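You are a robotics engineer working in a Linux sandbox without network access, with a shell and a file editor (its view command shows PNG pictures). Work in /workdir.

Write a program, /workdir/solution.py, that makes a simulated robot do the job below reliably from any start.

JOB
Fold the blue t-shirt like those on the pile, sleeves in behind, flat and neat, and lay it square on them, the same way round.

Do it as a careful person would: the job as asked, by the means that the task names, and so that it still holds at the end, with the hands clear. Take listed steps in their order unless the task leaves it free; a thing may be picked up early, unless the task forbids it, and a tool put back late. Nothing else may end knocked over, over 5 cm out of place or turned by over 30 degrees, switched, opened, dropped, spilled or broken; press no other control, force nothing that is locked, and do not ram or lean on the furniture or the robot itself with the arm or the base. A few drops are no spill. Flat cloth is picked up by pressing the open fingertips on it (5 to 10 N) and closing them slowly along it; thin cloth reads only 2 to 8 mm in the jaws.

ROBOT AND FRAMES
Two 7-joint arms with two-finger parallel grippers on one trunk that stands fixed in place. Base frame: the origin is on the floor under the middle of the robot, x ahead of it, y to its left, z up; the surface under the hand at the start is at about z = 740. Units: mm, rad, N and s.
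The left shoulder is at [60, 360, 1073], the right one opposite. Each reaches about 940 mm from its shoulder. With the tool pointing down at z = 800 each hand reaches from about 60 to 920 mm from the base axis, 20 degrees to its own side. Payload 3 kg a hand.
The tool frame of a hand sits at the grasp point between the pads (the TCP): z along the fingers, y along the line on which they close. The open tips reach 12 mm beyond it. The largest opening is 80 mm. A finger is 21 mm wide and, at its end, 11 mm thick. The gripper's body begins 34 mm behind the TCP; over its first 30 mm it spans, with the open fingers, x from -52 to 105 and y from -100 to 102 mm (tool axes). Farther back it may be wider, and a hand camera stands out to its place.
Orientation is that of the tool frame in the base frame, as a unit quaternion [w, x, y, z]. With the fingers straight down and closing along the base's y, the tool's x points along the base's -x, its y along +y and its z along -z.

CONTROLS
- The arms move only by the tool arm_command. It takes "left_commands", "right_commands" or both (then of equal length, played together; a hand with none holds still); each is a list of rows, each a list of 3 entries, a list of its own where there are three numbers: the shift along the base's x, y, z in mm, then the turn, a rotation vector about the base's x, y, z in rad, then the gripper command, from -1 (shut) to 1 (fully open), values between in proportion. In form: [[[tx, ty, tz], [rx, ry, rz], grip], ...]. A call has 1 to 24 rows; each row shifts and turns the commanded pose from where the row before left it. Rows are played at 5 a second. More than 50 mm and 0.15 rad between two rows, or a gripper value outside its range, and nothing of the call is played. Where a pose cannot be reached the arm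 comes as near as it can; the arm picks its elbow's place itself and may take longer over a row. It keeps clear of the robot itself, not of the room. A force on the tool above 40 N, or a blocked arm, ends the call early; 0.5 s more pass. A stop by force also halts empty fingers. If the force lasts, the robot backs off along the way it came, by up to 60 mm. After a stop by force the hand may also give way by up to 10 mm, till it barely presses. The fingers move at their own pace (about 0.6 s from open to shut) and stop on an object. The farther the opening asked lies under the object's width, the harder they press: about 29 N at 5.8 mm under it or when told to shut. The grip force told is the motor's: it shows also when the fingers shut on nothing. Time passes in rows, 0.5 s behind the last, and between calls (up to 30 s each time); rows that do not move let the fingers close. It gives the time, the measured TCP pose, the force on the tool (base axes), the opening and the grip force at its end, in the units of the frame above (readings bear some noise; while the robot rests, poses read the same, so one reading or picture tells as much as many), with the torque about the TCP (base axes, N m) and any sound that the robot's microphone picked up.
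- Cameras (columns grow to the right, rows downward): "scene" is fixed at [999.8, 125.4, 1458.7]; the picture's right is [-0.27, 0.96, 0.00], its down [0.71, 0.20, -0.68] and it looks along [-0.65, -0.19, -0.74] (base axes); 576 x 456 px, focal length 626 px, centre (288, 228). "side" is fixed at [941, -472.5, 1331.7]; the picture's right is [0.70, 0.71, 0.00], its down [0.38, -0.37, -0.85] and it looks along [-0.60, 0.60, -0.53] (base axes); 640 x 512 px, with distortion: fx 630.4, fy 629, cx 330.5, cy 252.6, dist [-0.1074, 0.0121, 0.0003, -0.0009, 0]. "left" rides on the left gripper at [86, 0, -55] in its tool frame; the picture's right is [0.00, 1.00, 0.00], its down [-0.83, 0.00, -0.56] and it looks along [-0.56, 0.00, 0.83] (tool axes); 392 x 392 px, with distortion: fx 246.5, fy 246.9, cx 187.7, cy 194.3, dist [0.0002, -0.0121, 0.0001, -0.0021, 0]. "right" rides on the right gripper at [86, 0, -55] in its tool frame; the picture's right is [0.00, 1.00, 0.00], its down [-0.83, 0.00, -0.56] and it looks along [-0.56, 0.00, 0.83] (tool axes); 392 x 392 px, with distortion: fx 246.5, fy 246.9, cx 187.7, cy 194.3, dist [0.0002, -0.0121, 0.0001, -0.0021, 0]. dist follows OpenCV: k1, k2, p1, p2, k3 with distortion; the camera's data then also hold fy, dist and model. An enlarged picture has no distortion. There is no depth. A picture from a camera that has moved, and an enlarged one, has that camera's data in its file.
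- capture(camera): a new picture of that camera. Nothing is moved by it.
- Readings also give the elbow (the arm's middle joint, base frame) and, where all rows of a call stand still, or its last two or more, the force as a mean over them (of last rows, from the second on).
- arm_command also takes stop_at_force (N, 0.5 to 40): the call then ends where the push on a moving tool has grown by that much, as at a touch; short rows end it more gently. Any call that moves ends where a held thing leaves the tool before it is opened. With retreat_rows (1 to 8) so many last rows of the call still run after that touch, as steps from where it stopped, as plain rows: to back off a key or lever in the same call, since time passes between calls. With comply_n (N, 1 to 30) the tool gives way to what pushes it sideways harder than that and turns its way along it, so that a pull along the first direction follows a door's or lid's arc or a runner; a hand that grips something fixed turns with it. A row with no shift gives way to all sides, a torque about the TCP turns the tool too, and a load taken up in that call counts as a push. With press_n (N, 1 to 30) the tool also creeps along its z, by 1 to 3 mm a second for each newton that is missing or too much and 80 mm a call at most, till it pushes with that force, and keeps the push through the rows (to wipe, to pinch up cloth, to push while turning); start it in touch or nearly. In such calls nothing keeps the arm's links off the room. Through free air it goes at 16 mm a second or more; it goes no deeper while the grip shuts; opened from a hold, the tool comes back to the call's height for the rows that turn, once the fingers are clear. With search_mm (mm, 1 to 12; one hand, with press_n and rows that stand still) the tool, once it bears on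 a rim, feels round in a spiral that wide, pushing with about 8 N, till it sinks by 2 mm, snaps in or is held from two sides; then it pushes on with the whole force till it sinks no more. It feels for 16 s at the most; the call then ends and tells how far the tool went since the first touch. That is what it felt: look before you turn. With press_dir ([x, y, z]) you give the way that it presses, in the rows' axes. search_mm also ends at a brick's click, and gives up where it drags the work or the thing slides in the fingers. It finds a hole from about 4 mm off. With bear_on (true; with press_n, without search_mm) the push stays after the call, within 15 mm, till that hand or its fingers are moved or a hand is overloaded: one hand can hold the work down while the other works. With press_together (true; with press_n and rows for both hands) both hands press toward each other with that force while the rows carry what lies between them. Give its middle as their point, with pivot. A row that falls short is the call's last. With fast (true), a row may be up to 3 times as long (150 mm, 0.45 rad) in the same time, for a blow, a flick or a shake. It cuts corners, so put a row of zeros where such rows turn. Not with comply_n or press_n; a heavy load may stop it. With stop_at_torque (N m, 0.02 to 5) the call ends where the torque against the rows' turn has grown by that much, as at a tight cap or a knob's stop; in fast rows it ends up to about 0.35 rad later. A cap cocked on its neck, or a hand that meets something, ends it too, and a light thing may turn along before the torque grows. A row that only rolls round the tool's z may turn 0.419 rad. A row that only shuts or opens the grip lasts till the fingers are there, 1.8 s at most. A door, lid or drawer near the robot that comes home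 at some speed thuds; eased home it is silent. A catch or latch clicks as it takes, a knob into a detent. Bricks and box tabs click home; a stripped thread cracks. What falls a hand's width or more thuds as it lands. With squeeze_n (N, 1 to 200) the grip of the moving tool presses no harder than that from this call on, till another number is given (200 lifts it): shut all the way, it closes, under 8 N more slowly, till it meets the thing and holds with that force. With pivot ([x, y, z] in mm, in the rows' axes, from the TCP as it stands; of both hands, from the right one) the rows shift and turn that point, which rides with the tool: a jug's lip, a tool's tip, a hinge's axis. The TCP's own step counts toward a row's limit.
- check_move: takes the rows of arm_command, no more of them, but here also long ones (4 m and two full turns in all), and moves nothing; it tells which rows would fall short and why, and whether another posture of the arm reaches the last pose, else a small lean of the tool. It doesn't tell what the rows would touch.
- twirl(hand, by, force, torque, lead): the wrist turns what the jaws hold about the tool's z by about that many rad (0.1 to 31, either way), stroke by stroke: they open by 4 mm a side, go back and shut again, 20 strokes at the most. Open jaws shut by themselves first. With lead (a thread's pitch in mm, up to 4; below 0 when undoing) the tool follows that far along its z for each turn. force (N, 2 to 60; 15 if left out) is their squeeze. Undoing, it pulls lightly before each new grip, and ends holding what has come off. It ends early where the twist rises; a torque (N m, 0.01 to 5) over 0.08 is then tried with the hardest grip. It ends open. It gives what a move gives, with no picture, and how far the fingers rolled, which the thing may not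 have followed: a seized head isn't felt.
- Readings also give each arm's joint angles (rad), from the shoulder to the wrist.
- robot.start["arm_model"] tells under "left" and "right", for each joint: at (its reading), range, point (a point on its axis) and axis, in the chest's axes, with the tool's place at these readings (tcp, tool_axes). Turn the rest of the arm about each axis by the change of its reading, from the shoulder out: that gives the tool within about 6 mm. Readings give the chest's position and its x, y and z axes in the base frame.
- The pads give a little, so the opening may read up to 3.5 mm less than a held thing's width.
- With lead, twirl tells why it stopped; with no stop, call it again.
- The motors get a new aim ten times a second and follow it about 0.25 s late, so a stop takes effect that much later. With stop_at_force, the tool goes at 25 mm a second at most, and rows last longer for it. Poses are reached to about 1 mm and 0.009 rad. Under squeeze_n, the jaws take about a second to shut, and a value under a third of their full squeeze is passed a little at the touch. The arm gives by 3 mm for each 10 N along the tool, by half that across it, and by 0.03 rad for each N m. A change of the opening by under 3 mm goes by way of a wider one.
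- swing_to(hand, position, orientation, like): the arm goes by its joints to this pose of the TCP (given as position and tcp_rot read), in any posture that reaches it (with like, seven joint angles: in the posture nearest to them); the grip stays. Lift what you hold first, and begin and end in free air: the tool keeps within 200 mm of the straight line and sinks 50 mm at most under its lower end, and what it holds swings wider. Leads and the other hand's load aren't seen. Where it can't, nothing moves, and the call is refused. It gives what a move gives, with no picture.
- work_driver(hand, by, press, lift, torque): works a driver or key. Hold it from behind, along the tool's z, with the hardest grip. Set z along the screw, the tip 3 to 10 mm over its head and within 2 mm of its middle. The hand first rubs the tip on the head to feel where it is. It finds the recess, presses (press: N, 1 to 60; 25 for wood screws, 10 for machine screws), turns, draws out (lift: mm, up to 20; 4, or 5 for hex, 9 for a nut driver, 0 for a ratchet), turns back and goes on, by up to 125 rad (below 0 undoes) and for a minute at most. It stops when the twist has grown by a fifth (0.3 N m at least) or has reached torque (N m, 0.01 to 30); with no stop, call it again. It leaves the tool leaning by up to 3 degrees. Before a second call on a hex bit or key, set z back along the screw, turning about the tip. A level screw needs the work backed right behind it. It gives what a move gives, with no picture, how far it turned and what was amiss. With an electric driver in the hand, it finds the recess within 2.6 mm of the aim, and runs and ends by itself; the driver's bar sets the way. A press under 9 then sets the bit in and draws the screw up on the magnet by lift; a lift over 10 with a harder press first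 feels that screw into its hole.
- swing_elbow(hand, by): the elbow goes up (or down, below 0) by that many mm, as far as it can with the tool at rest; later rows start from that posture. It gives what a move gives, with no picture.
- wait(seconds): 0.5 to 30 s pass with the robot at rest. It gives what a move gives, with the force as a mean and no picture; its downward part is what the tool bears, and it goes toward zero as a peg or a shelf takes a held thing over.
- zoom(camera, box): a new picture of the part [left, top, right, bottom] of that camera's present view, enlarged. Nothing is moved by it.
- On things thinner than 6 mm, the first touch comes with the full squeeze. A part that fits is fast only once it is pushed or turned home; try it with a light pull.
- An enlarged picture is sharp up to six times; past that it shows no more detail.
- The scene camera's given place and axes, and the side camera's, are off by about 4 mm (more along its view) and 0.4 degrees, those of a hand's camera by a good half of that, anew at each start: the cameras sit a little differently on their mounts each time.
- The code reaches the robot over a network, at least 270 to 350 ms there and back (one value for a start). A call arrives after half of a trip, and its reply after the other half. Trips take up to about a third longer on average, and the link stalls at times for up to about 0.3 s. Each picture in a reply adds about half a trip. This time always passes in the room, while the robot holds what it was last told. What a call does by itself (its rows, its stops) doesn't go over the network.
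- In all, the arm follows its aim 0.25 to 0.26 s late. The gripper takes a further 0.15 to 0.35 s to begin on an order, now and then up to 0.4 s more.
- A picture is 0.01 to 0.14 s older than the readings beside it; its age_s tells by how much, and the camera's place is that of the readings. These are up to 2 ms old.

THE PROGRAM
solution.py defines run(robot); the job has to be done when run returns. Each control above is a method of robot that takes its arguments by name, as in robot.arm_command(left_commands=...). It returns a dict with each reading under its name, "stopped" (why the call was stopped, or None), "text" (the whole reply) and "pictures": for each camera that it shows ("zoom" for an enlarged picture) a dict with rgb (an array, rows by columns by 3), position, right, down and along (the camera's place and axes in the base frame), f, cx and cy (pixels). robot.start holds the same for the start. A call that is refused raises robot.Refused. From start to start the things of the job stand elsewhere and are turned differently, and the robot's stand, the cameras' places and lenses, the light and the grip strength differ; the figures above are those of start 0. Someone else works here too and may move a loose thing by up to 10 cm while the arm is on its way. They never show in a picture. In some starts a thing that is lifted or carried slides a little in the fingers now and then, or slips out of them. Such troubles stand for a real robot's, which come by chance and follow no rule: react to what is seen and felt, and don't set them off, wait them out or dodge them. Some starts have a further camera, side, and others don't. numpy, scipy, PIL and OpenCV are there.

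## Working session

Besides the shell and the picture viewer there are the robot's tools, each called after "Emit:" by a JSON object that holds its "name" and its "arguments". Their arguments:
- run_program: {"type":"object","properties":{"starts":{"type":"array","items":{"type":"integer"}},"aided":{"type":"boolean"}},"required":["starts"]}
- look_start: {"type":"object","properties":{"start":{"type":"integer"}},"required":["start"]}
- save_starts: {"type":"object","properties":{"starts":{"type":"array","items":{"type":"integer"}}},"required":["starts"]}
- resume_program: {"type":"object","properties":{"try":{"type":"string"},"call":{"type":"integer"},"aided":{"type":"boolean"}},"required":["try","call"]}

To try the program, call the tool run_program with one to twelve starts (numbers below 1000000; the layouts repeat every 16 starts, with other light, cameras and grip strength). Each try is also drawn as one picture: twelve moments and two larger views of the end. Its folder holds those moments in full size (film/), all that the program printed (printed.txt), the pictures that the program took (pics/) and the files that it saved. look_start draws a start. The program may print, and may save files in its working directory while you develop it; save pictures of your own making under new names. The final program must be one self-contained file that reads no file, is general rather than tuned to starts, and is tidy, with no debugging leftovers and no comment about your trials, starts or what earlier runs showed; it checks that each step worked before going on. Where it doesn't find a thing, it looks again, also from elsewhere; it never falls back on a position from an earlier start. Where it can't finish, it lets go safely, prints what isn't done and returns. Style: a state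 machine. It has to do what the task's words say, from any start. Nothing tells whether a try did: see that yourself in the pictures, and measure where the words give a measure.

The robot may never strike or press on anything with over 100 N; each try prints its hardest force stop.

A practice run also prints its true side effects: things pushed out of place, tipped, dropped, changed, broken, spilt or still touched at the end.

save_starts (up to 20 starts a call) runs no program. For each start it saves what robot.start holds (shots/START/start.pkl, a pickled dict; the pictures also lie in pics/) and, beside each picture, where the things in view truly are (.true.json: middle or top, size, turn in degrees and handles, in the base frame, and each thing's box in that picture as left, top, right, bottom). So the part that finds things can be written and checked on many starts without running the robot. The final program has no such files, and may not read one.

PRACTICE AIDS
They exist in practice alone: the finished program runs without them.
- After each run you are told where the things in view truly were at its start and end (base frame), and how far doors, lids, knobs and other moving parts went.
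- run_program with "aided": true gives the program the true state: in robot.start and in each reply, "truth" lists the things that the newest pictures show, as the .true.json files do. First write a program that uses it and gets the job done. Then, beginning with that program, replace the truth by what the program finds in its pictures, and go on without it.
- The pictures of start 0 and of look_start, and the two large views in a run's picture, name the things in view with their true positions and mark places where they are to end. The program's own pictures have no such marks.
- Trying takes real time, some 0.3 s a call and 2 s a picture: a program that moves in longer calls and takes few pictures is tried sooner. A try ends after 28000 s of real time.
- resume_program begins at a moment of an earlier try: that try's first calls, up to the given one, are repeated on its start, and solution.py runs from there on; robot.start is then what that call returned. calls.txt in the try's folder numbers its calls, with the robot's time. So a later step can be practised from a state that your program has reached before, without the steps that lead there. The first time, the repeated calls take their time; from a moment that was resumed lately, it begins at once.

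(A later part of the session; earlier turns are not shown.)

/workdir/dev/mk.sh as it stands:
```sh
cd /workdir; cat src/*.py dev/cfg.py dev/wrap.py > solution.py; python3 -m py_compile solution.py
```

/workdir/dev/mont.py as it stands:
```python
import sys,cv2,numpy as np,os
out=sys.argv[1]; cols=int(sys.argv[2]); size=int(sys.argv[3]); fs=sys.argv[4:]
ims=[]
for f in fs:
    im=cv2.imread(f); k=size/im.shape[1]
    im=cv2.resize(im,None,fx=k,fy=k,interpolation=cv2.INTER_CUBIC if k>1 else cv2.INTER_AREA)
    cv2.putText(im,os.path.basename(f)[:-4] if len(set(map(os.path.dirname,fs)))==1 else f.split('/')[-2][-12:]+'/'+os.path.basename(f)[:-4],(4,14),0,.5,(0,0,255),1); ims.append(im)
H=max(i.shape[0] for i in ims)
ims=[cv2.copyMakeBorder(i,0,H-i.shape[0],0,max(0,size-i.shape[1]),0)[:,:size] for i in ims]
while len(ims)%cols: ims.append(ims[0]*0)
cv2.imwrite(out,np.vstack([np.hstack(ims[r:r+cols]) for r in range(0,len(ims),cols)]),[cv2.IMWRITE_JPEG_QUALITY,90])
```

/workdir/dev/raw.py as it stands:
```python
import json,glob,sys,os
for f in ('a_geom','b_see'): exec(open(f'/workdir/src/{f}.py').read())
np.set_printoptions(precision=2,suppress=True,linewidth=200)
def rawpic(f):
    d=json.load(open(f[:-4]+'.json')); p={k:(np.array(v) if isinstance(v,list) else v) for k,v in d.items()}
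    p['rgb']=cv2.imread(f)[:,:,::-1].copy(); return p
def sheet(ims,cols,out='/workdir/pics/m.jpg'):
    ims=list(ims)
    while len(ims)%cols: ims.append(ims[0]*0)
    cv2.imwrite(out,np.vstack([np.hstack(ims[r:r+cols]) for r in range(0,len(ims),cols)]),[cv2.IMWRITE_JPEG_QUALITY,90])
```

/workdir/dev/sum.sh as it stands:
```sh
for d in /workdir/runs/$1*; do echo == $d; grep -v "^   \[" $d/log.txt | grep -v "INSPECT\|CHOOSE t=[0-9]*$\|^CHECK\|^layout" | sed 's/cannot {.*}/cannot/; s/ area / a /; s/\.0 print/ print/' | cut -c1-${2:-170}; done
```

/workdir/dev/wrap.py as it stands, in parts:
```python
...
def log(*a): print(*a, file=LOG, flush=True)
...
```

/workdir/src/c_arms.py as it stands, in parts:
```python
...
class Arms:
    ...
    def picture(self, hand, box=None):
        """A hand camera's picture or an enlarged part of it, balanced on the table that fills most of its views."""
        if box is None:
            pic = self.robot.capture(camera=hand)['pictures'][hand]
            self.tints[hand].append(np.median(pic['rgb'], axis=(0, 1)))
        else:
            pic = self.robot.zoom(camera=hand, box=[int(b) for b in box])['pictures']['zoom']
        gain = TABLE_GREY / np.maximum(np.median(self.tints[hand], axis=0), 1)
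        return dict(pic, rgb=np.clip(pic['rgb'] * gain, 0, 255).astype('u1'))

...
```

View /workdir/pics/m.jpg

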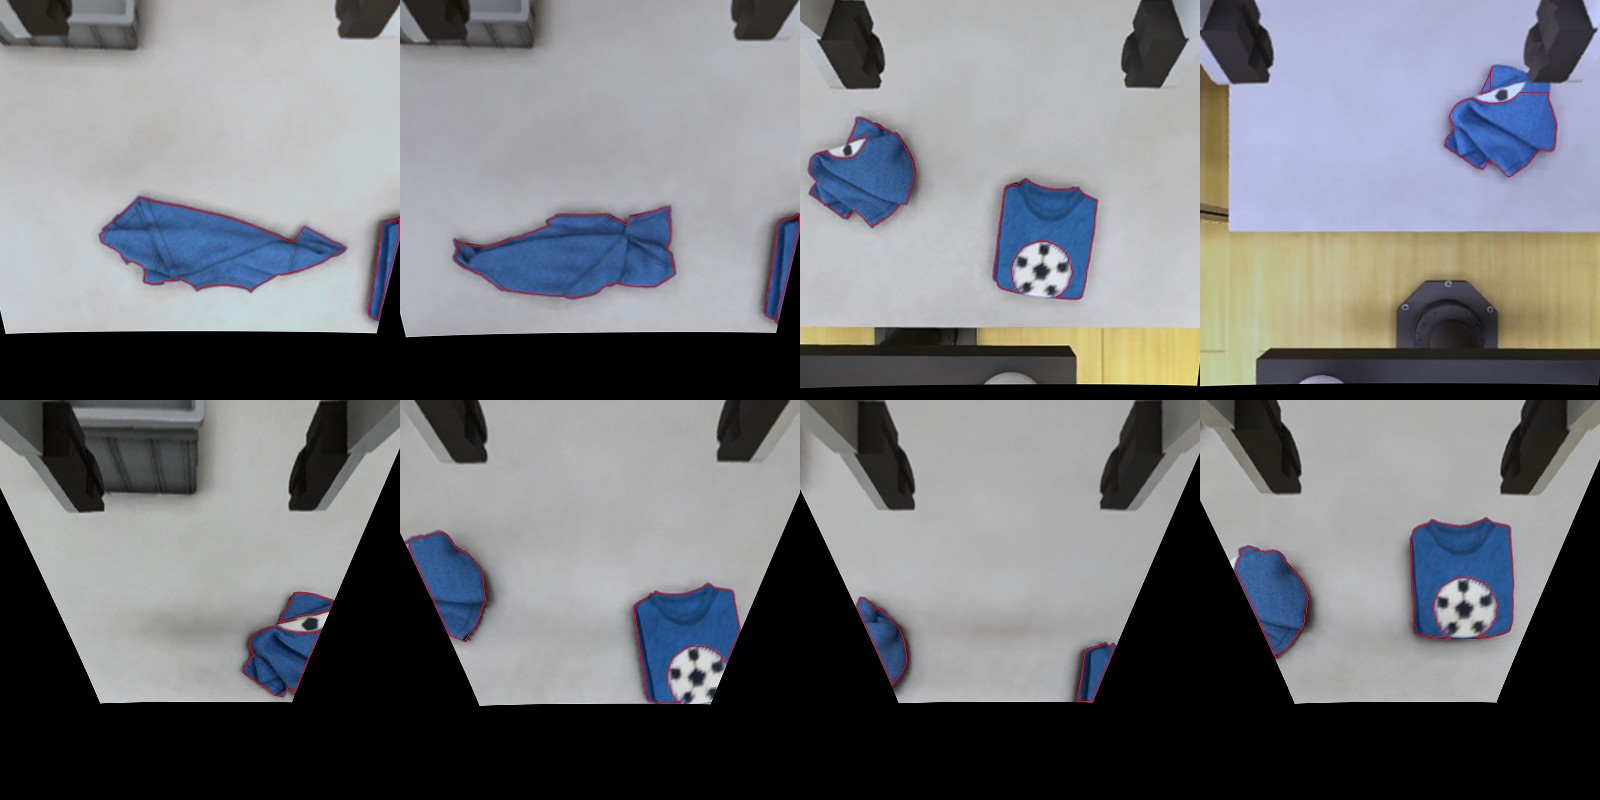

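```bash
cd /workdir; python3 - <<'E'
exec(open('/workdir/dev/raw.py').read())
res={}
for d in sorted(glob.glob('runs/028*')+glob.glob('runs/024*')):
    for h in ('left','right'):
        ims=[cv2.imread(f)[:,:,::-1] for f in sorted(glob.glob(f'{d}/pics/*_{h}.png'))[:14]]
        b=lambda t: np.log(t[2]/t[0])
        ref=np.median([b(np.median(i,axis=(0,1))) for i in ims])
        for name,sl in (('full',np.s_[:]),('low',np.s_[130:]),('lowmid',np.s_[130:,60:-60])):
            res.setdefault(name,[]).extend((b(np.median(i[sl],axis=(0,1)))-ref,np.median(i[sl][...,1])/np.median(i[...,1])) for i in ims)
for k,v in res.items(): v=np.array(v); print(k,np.percentile(v[:,0],[0,1,50,99,100]),np.percentile(v[:,1],[0,1,50,99,100]))
E
```

```text
full [-0.22 -0.13  0.    0.04  0.05] [1. 1. 1. 1. 1.]
low [-0.08 -0.06 -0.    0.08  0.12] [0.77 0.81 0.97 1.04 1.09]
lowmid [-0.06 -0.05 -0.    0.18  0.22] [0.73 0.77 0.97 1.04 1.09]
```

```bash
cd /workdir; python3 - <<'E'
p='src/c_arms.py'; s=open(p).read()
a="""            self.tints[hand].append(np.median(pic['rgb'], axis=(0, 1)))
"""
b="""            self.tints[hand].append(np.median(pic['rgb'][len(pic['rgb']) // 4:], axis=(0, 1)))
"""
assert a in s; open(p,'w').write(s.replace(a,b))
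E
sh dev/mk.sh; timeout 500 python3 dev/mock.py up 2>&1 | tail -3
```

```text
   p08_packet score 0.7 off [-9.3 -5. ] -0.1 astray 0
RETURN_PILE t=201
```

Emit:
{"name": "run_program", "arguments": {"starts": [59,0,52,53], "aided": true}}

```text
start 59: the program ran to its end; ended at 239 s after 121 calls; force stops 0; side effects: none; picture: runs/032_start59/film.png
truly, at the start (base frame, mm): blue t-shirt middle [535.0, -75.0, 762.0]; folded blue t-shirt middle [400.0, -426.0, 771.0], turned -98.0 degrees; folded blue t-shirt middle [410.0, -430.0, 750.0], turned -100.0 degrees
truly, at the end (base frame, mm): blue t-shirt middle [394.0, -424.0, 798.0]; folded blue t-shirt middle [400.0, -426.0, 771.0], turned -98.0 degrees; folded blue t-shirt middle [410.0, -430.0, 750.0], turned -100.0 degrees

start 0: the program ran to its end; ended at 303 s after 159 calls; force stops 0; side effects: none; picture: runs/032_start0/film.png
truly, at the start (base frame, mm): blue t-shirt middle [639.0, -4.0, 762.0]; folded blue t-shirt middle [638.0, -418.0, 771.0], turned -99.0 degrees; folded blue t-shirt middle [647.0, -421.0, 750.0], turned -101.0 degrees
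truly, at the end (base frame, mm): blue t-shirt middle [631.0, -414.0, 798.0]; folded blue t-shirt middle [627.0, -417.0, 771.0], turned -101.0 degrees; folded blue t-shirt middle [632.0, -425.0, 750.0], turned -102.0 degrees

start 52: the program ran to its end; ended at 294 s after 149 calls; force stops 0; side effects: none; picture: runs/032_start52/film.png
truly, at the start (base frame, mm): blue t-shirt middle [582.0, -12.0, 762.0]; folded blue t-shirt middle [650.0, -462.0, 771.0], turned -79.0 degrees; folded blue t-shirt middle [661.0, -450.0, 750.0], turned -82.0 degrees
truly, at the end (base frame, mm): blue t-shirt middle [650.0, -466.0, 797.0]; folded blue t-shirt middle [654.0, -463.0, 771.0], turned -81.0 degrees; folded blue t-shirt middle [666.0, -454.0, 750.0], turned -83.0 degrees

start 53: the program ran to its end; ended at 239 s after 122 calls; force stops 0; side effects: none; picture: runs/032_start53/film.png
truly, at the start (base frame, mm): blue t-shirt middle [613.0, 49.0, 762.0]; folded blue t-shirt middle [557.0, -387.0, 771.0], turned -66.0 degrees; folded blue t-shirt middle [565.0, -380.0, 750.0], turned -69.0 degrees
truly, at the end (base frame, mm): blue t-shirt middle [552.0, -392.0, 798.0]; folded blue t-shirt middle [557.0, -387.0, 771.0], turned -66.0 degrees; folded blue t-shirt middle [565.0, -380.0, 750.0], turned -69.0 degrees
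```

```bash
cd /workdir; R=$(ls -d runs/*_start59 | tail -1 | cut -c6-8); echo $R; sh dev/sum.sh $R 215 | grep -v "_look\|SWING\|  pile "; ls runs/${R}_start0 | tr '\n' ' '
```

```text
032
== /workdir/runs/032_start0
SURVEY t=0
CHOOSE t=11 416.50745982973933 486.50745982973933 930.0143676974536 0.0 [ 630.5 -419.9] -8.926224432557774
START_OVER t=11
HANG t=11
HANG t=35
SPREAD t=55
   folds 0 REJECTED ball [556.  12.] 27.2 frame None ext [-173.8  284.6 -193.2  241.9] mid [-175.7  254. ] pit [-177.7  184.1] sleeves [137, 33]
SPREAD t=77
LAY_BY_HEM t=100
   folds 0 ok ball [688.6  -5.2] -2.0 frame (array([688.5,  -7.6]), np.float64(-4.6)) ext [-227.8  231.8 -234.5  155.6] mid [-214.   232.7] pit [-195.6  209.6] sleeves [100, 96]
UNROLL t=121
   folds 0 ok ball [687.7  -4.8] -1.9 frame (array([687.7,  -6.8]), np.float64(-4.0)) ext [-228.   229.7 -272.4  155.4] mid [-216.   228.6] pit [-197.3  206.7] sleeves [98, 98]
FOLD_SIDE t=133
   first side 1 0
   folds 1 ok ball [694.9  21.9] -2.1 frame (array([694.9,  21.9]), np.float64(-5.8)) ext [-233.8   81.2 -279.2  151.4] mid [-223.8   79.5] pit [-201.    79.5] sleeves [0, 105]
FOLD_SIDE t=162
   folds 2 ok ball [691.  -18.4] 0.5 frame (array([691. , -21.3]), np.float64(-4.7)) ext [ -81.2   78.4 -283.6  149. ] mid [-75.8  77.5] pit [-66.6  72.1] sleeves [0, 0]
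PLAN_PILE t=191
FETCH_PILE t=195
FETCH_PILE t=210
FETCH_PILE t=225
FOLD_HALF t=225
   p10_packet score 0.72 off [3.1 7.5] -1.4 astray 0
RETURN_PILE t=253
   p11_packet score 0.74 off [-0.5  5. ] -1.6 astray 0
RETURN_PILE t=278
   p12_packet score 0.75 off [ 0.5 -1.1] -4.5 astray 0
RETURN_PILE t=293
== /workdir/runs/032_start52
SURVEY t=0
CHOOSE t=13 313.54537156531956 448.54537156531956 907.5453715653196 0.0 [ 647.5 -457. ] 11.249948346065397
START_OVER t=13
HANG t=13
SPREAD t=39
   folds 0 REJECTED ball [545.1  11.5] 20.4 frame None ext [-171.7  246.  -159.1  232.4] mid [-173.7  249.1] pit [-181.1  242.2] sleeves [102, 22]
SPREAD t=62
LAY_BY_HEM t=91
   folds 0 ok ball [640.    0.7] 2.3 frame (array([639.9,   3.1]), np.float64(1.6)) ext [-204.   221.6 -225.8  153.5] mid [-185.8  214.6] pit [-167.7  202.4] sleeves [85, 57]
UNROLL t=113
   folds 0 ok ball [634.9  -0.5] 2.9 frame (array([634.8,   0.9]), np.float64(1.3)) ext [-201.4  223.3 -271.6  153.6] mid [-183.7  218.5] pit [-165.9  203.9] sleeves [91, 55]
SMOOTH_SLEEVE t=128
   folds 0 ok ball [633.5  -2.5] 1.2 frame (array([633.5,  -2.1]), np.float64(0.3)) ext [-242.9  227.1 -270.3  151.2] mid [-243.8  223.3] pit [-214.5  207.5] sleeves [97, 122]
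FOLD_SIDE t=145
   first side 1 0
   folds 1 ok ball [640.   28.3] -2.1 frame (array([640. ,  28.3]), np.float64(-2.7)) ext [-239.9   78.7 -278.   151.2] mid [-232.8   76.1] pit [-206.    75.1] sleeves [0, 115]
FOLD_SIDE t=176
   folds 2 ok ball [634.9 -15.4] -0.6 frame (array([635. , -11.2]), np.float64(-1.4)) ext [ -92.1   91.8 -274.9  153. ] mid [-88.6  89.3] pit [-88.3  87.6] sleeves [0, 0]
PLAN_PILE t=210
FETCH_PILE t=215
FETCH_PILE t=235
FOLD_HALF t=235
   p10_packet score 0.74 off [-1.3  8.5] -1.8 astray 0
RETURN_PILE t=266
   p11_packet score 0.74 off [-7.7  7. ] -2.5 astray 0
RETURN_PILE t=284
== /workdir/runs/032_start53
SURVEY t=0
CHOOSE t=10 314.01386701418573 449.01386701418573 905.2138670141858 32.10321476865232 [ 550.  -388.3] 24.433759710648044
START_OVER t=10
HANG t=10
SPREAD t=33
   folds 0 REJECTED ball [541.4  52.9] 25.3 frame None ext [-171.6  239.7 -209.9  237.1] mid [-173.5  242.3] pit [-180.3  248.4] sleeves [90, 22]
SPREAD t=54
LAY_BY_HEM t=78
   folds 0 ok ball [647.6  20.9] -0.2 frame (array([647.6,  19.5]), np.float64(-3.1)) ext [-221.2  231.2 -228.   153.8] mid [-215.   232.4] pit [-196.2  210.6] sleeves [101, 81]
UNROLL t=101
   folds 0 ok ball [647.   20.8] -0.1 frame (array([647. ,  19.9]), np.float64(-2.7)) ext [-220.9  229.8 -270.1  153.5] mid [-216.4  230.3] pit [-196.6  208.9] sleeves [100, 82]
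FOLD_SIDE t=116
   first side 1 0
   folds 1 ok ball [654.9  48.5] 0.5 frame (array([654.9,  48.5]), np.float64(-4.3)) ext [-227.3   82.  -277.8  149.9] mid [-215.7   79.6] pit [-197.9   79.4] sleeves [0, 97]
FOLD_SIDE t=152
   folds 2 ok ball [655.2   5.9] 1.8 frame (array([655.3,   1.1]), np.float64(-2.7)) ext [ -80.2   81.5 -281.4  150.5] mid [-79.3  79.4] pit [-76.9  76.4] sleeves [0, 0]
PLAN_PILE t=189
FOLD_HALF t=193
   p09_packet score 0.75 off [-0.8  4.2] -1.7 astray 0
== /workdir/runs/032_start59
SURVEY t=0
CHOOSE t=11 215.1618796719921 370 809.1618796719921 0.0 [ 395.2 -427. ] -7.476657301968215
START_OVER t=11
HANG t=11
SPREAD t=38
   folds 0 REJECTED ball [458.7 -24.8] 26.2 frame None ext [-169.3  231.6 -171.6  242.3] mid [-168.3  234.7] pit [-175.1  224.3] sleeves [77, 15]
SPREAD t=63
LAY_BY_HEM t=85
   folds 0 ok ball [567.   -1.4] 1.3 frame (array([567. ,  -0.1]), np.float64(0.4)) ext [-236.6  223.5 -222.8  155.7] mid [-223.4  216.7] pit [-200.2  201.9] sleeves [92, 107]
UNROLL t=111
   folds 0 ok ball [565.3  -2.1] 0.6 frame (array([565.3,  -1.4]), np.float64(-0.4)) ext [-233.7  225.2 -270.3  154.8] mid [-221.8  219.2] pit [-199.1  203.9] sleeves [95, 104]
FOLD_SIDE t=123
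   first side 1 0
   folds 1 ok ball [567.1  32.7] -0.0 frame (array([567.1,  32.7]), np.float64(-2.2)) ext [-240.1   79.1 -273.3  155.5] mid [-227.6   77.5] pit [-202.6   77.5] sleeves [0, 113]
FOLD_SIDE t=156
   folds 2 ok ball [566.3 -19.6] -2.3 frame (array([566.3, -17.8]), np.float64(-3.3)) ext [ -81.5   79.  -275.7  154.7] mid [-76.5  77.2] pit [-73.4  73.3] sleeves [0, 0]
PLAN_PILE t=192
FOLD_HALF t=196
   p09_packet score 0.78 off [-3.   6.8] -1.8 astray 0
calls.txt film film.png log.txt p01_look.jpg p01_look.pkl p02_look.jpg p02_look.pkl p03_look.jpg p03_look.pkl p04_look.jpg p04_look.pkl p05_look.jpg p05_look.pkl p06_look.jpg p06_look.pkl p07_look.jpg p07_look.pkl p08_look.jpg p08_look.pkl p09_look.jpg p09_look.pkl p10_packet.jpg p10_packet.pkl p11_packet.jpg p11_packet.pkl p12_packet.jpg p12_packet.pkl p13_end.jpg p13_end.pkl p14_end.jpg p14_end.pkl pics printed.txt scene_07_521.jpg scene_07_650.jpg scene_07_651.jpg scene_08_521.jpg scene_08_650.jpg scene_08_651.jpg side_07_521.jpg side_07_650.jpg side_07_651.jpg side_08_521.jpg side_08_650.jpg side_08_651.jpg solution.py 
```

```bash
cd /workdir; python3 dev/mont.py pics/m.jpg 6 300 runs/032_start0/s*_0*.jpg runs/032_start52/s*_0*.jpg; python3 dev/mont.py pics/m2.jpg 6 300 runs/032_start53/s*_0*.jpg runs/032_start59/s*_0*.jpg
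```

```text
(no output)
```

View /workdir/pics/m.jpg

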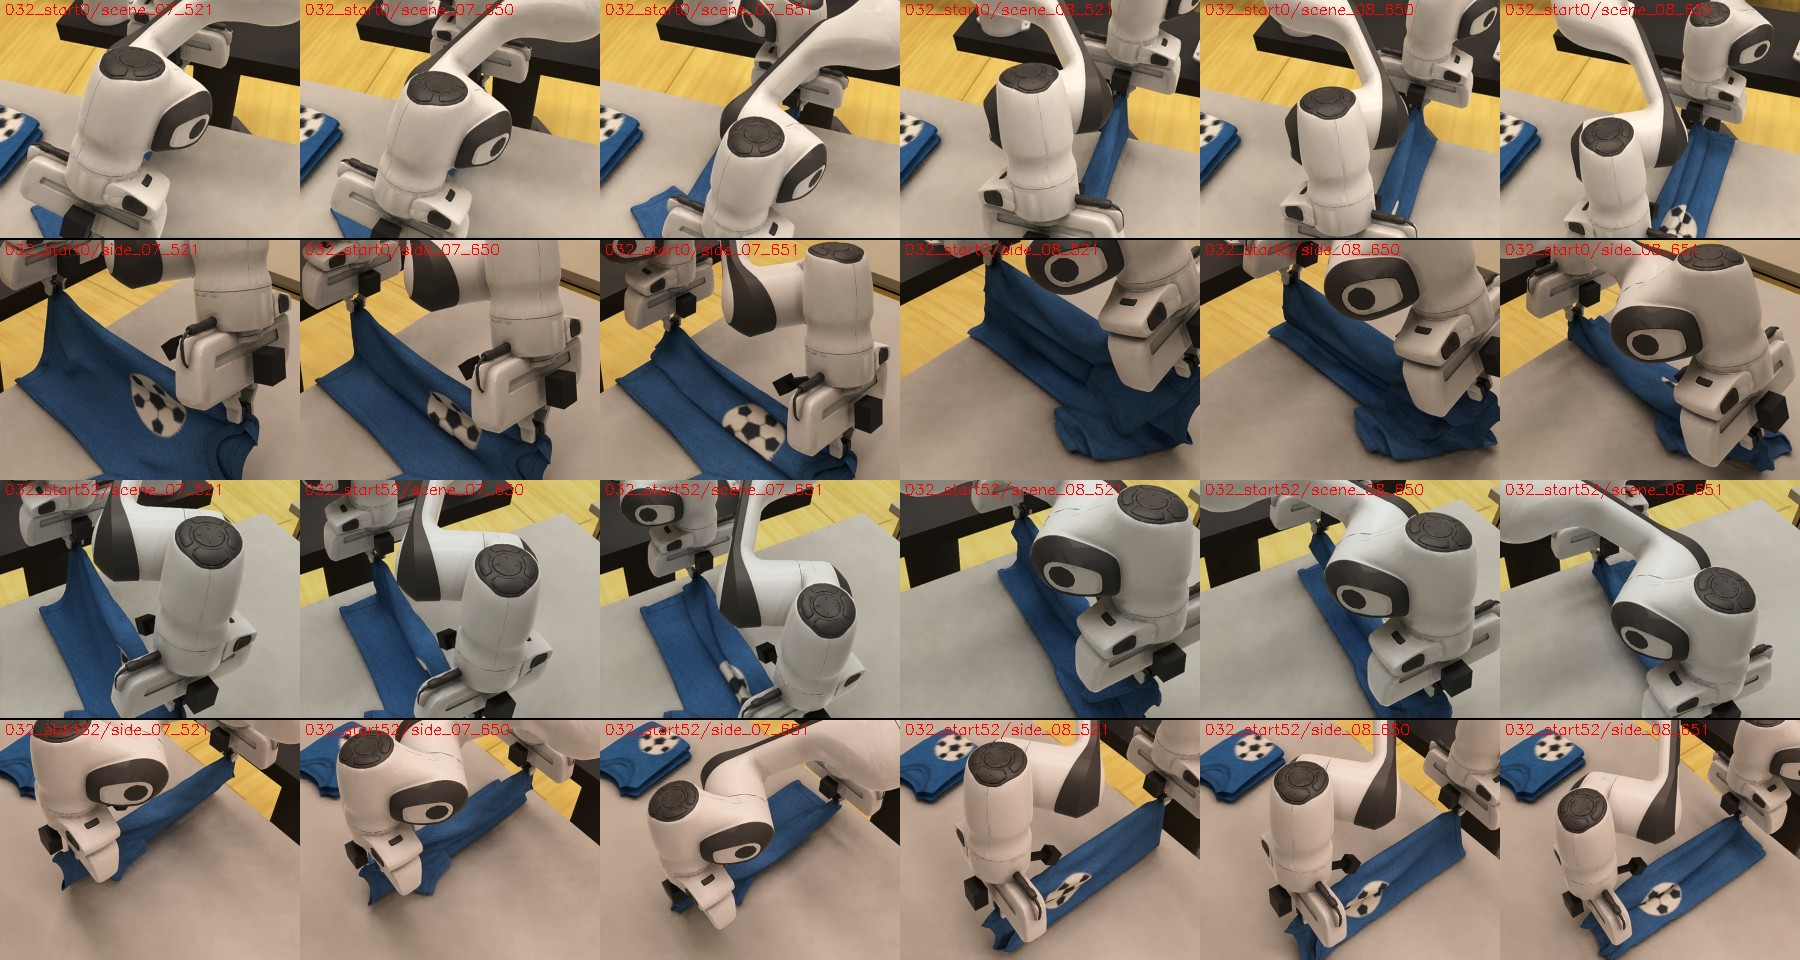

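View /workdir/pics/m2.jpg

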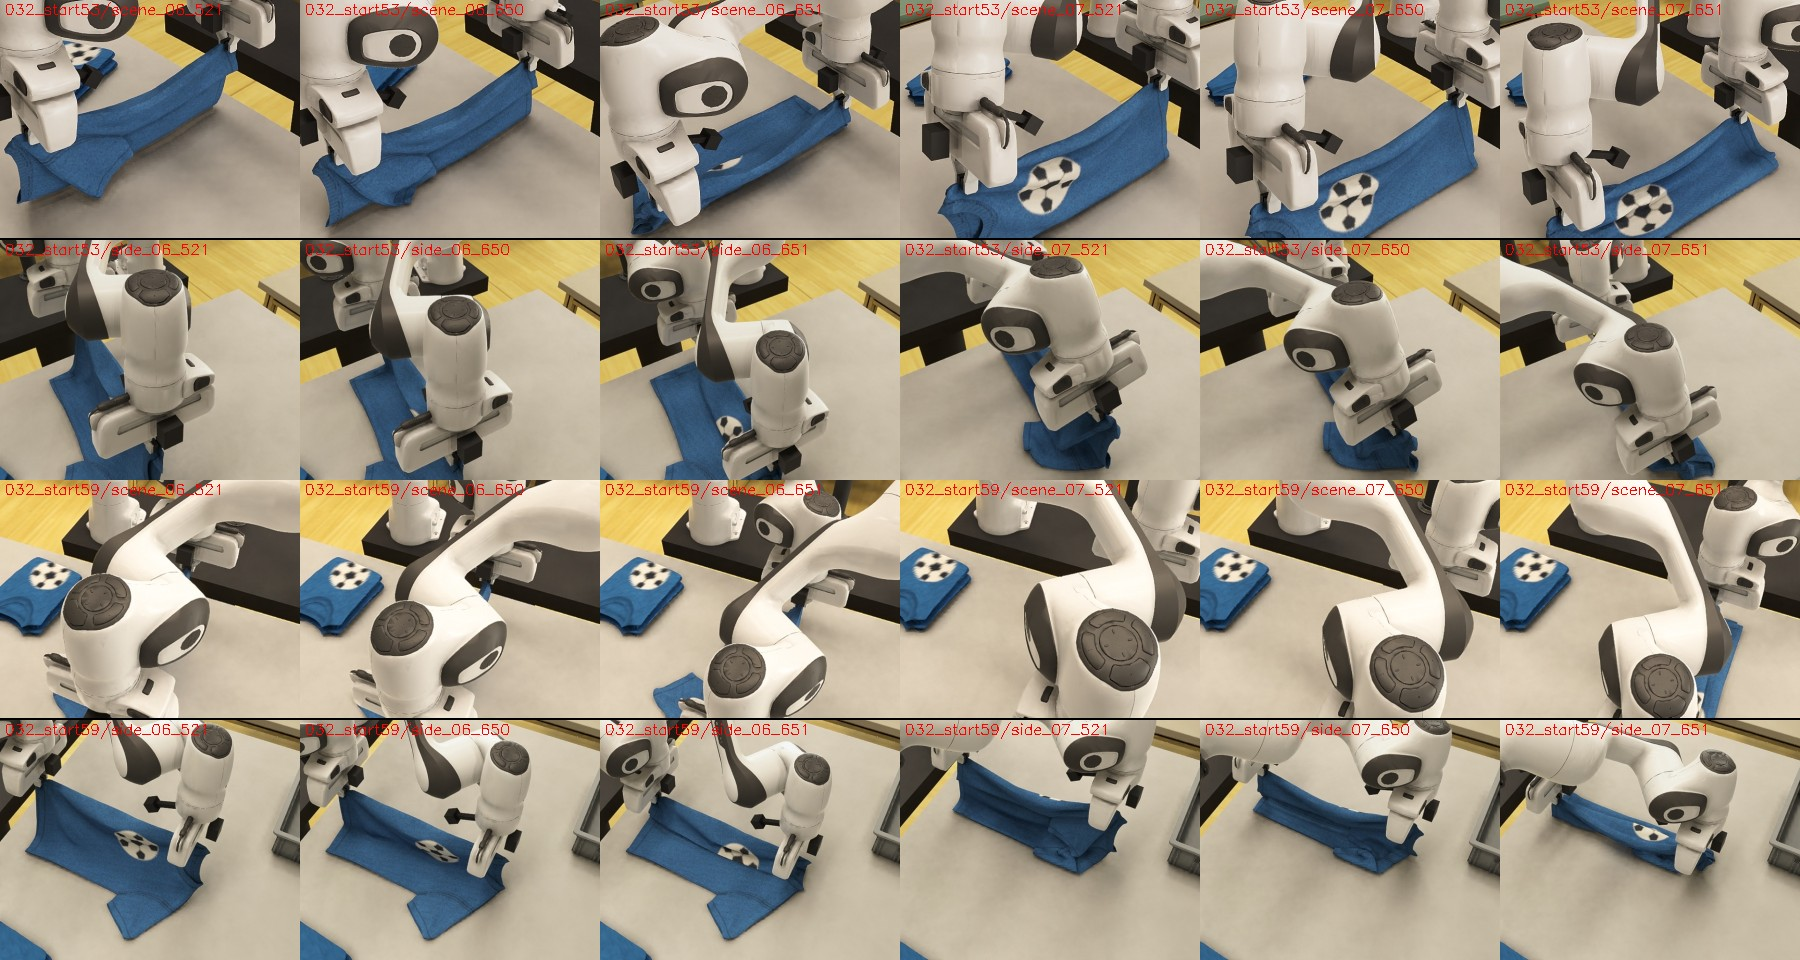

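```bash
cd /workdir; python3 dev/mont.py pics/m.jpg 3 600 runs/032_start0/side_08*.jpg runs/032_start59/side_07*.jpg runs/032_start53/scene_06*.jpg
```

```text
(no output)
```

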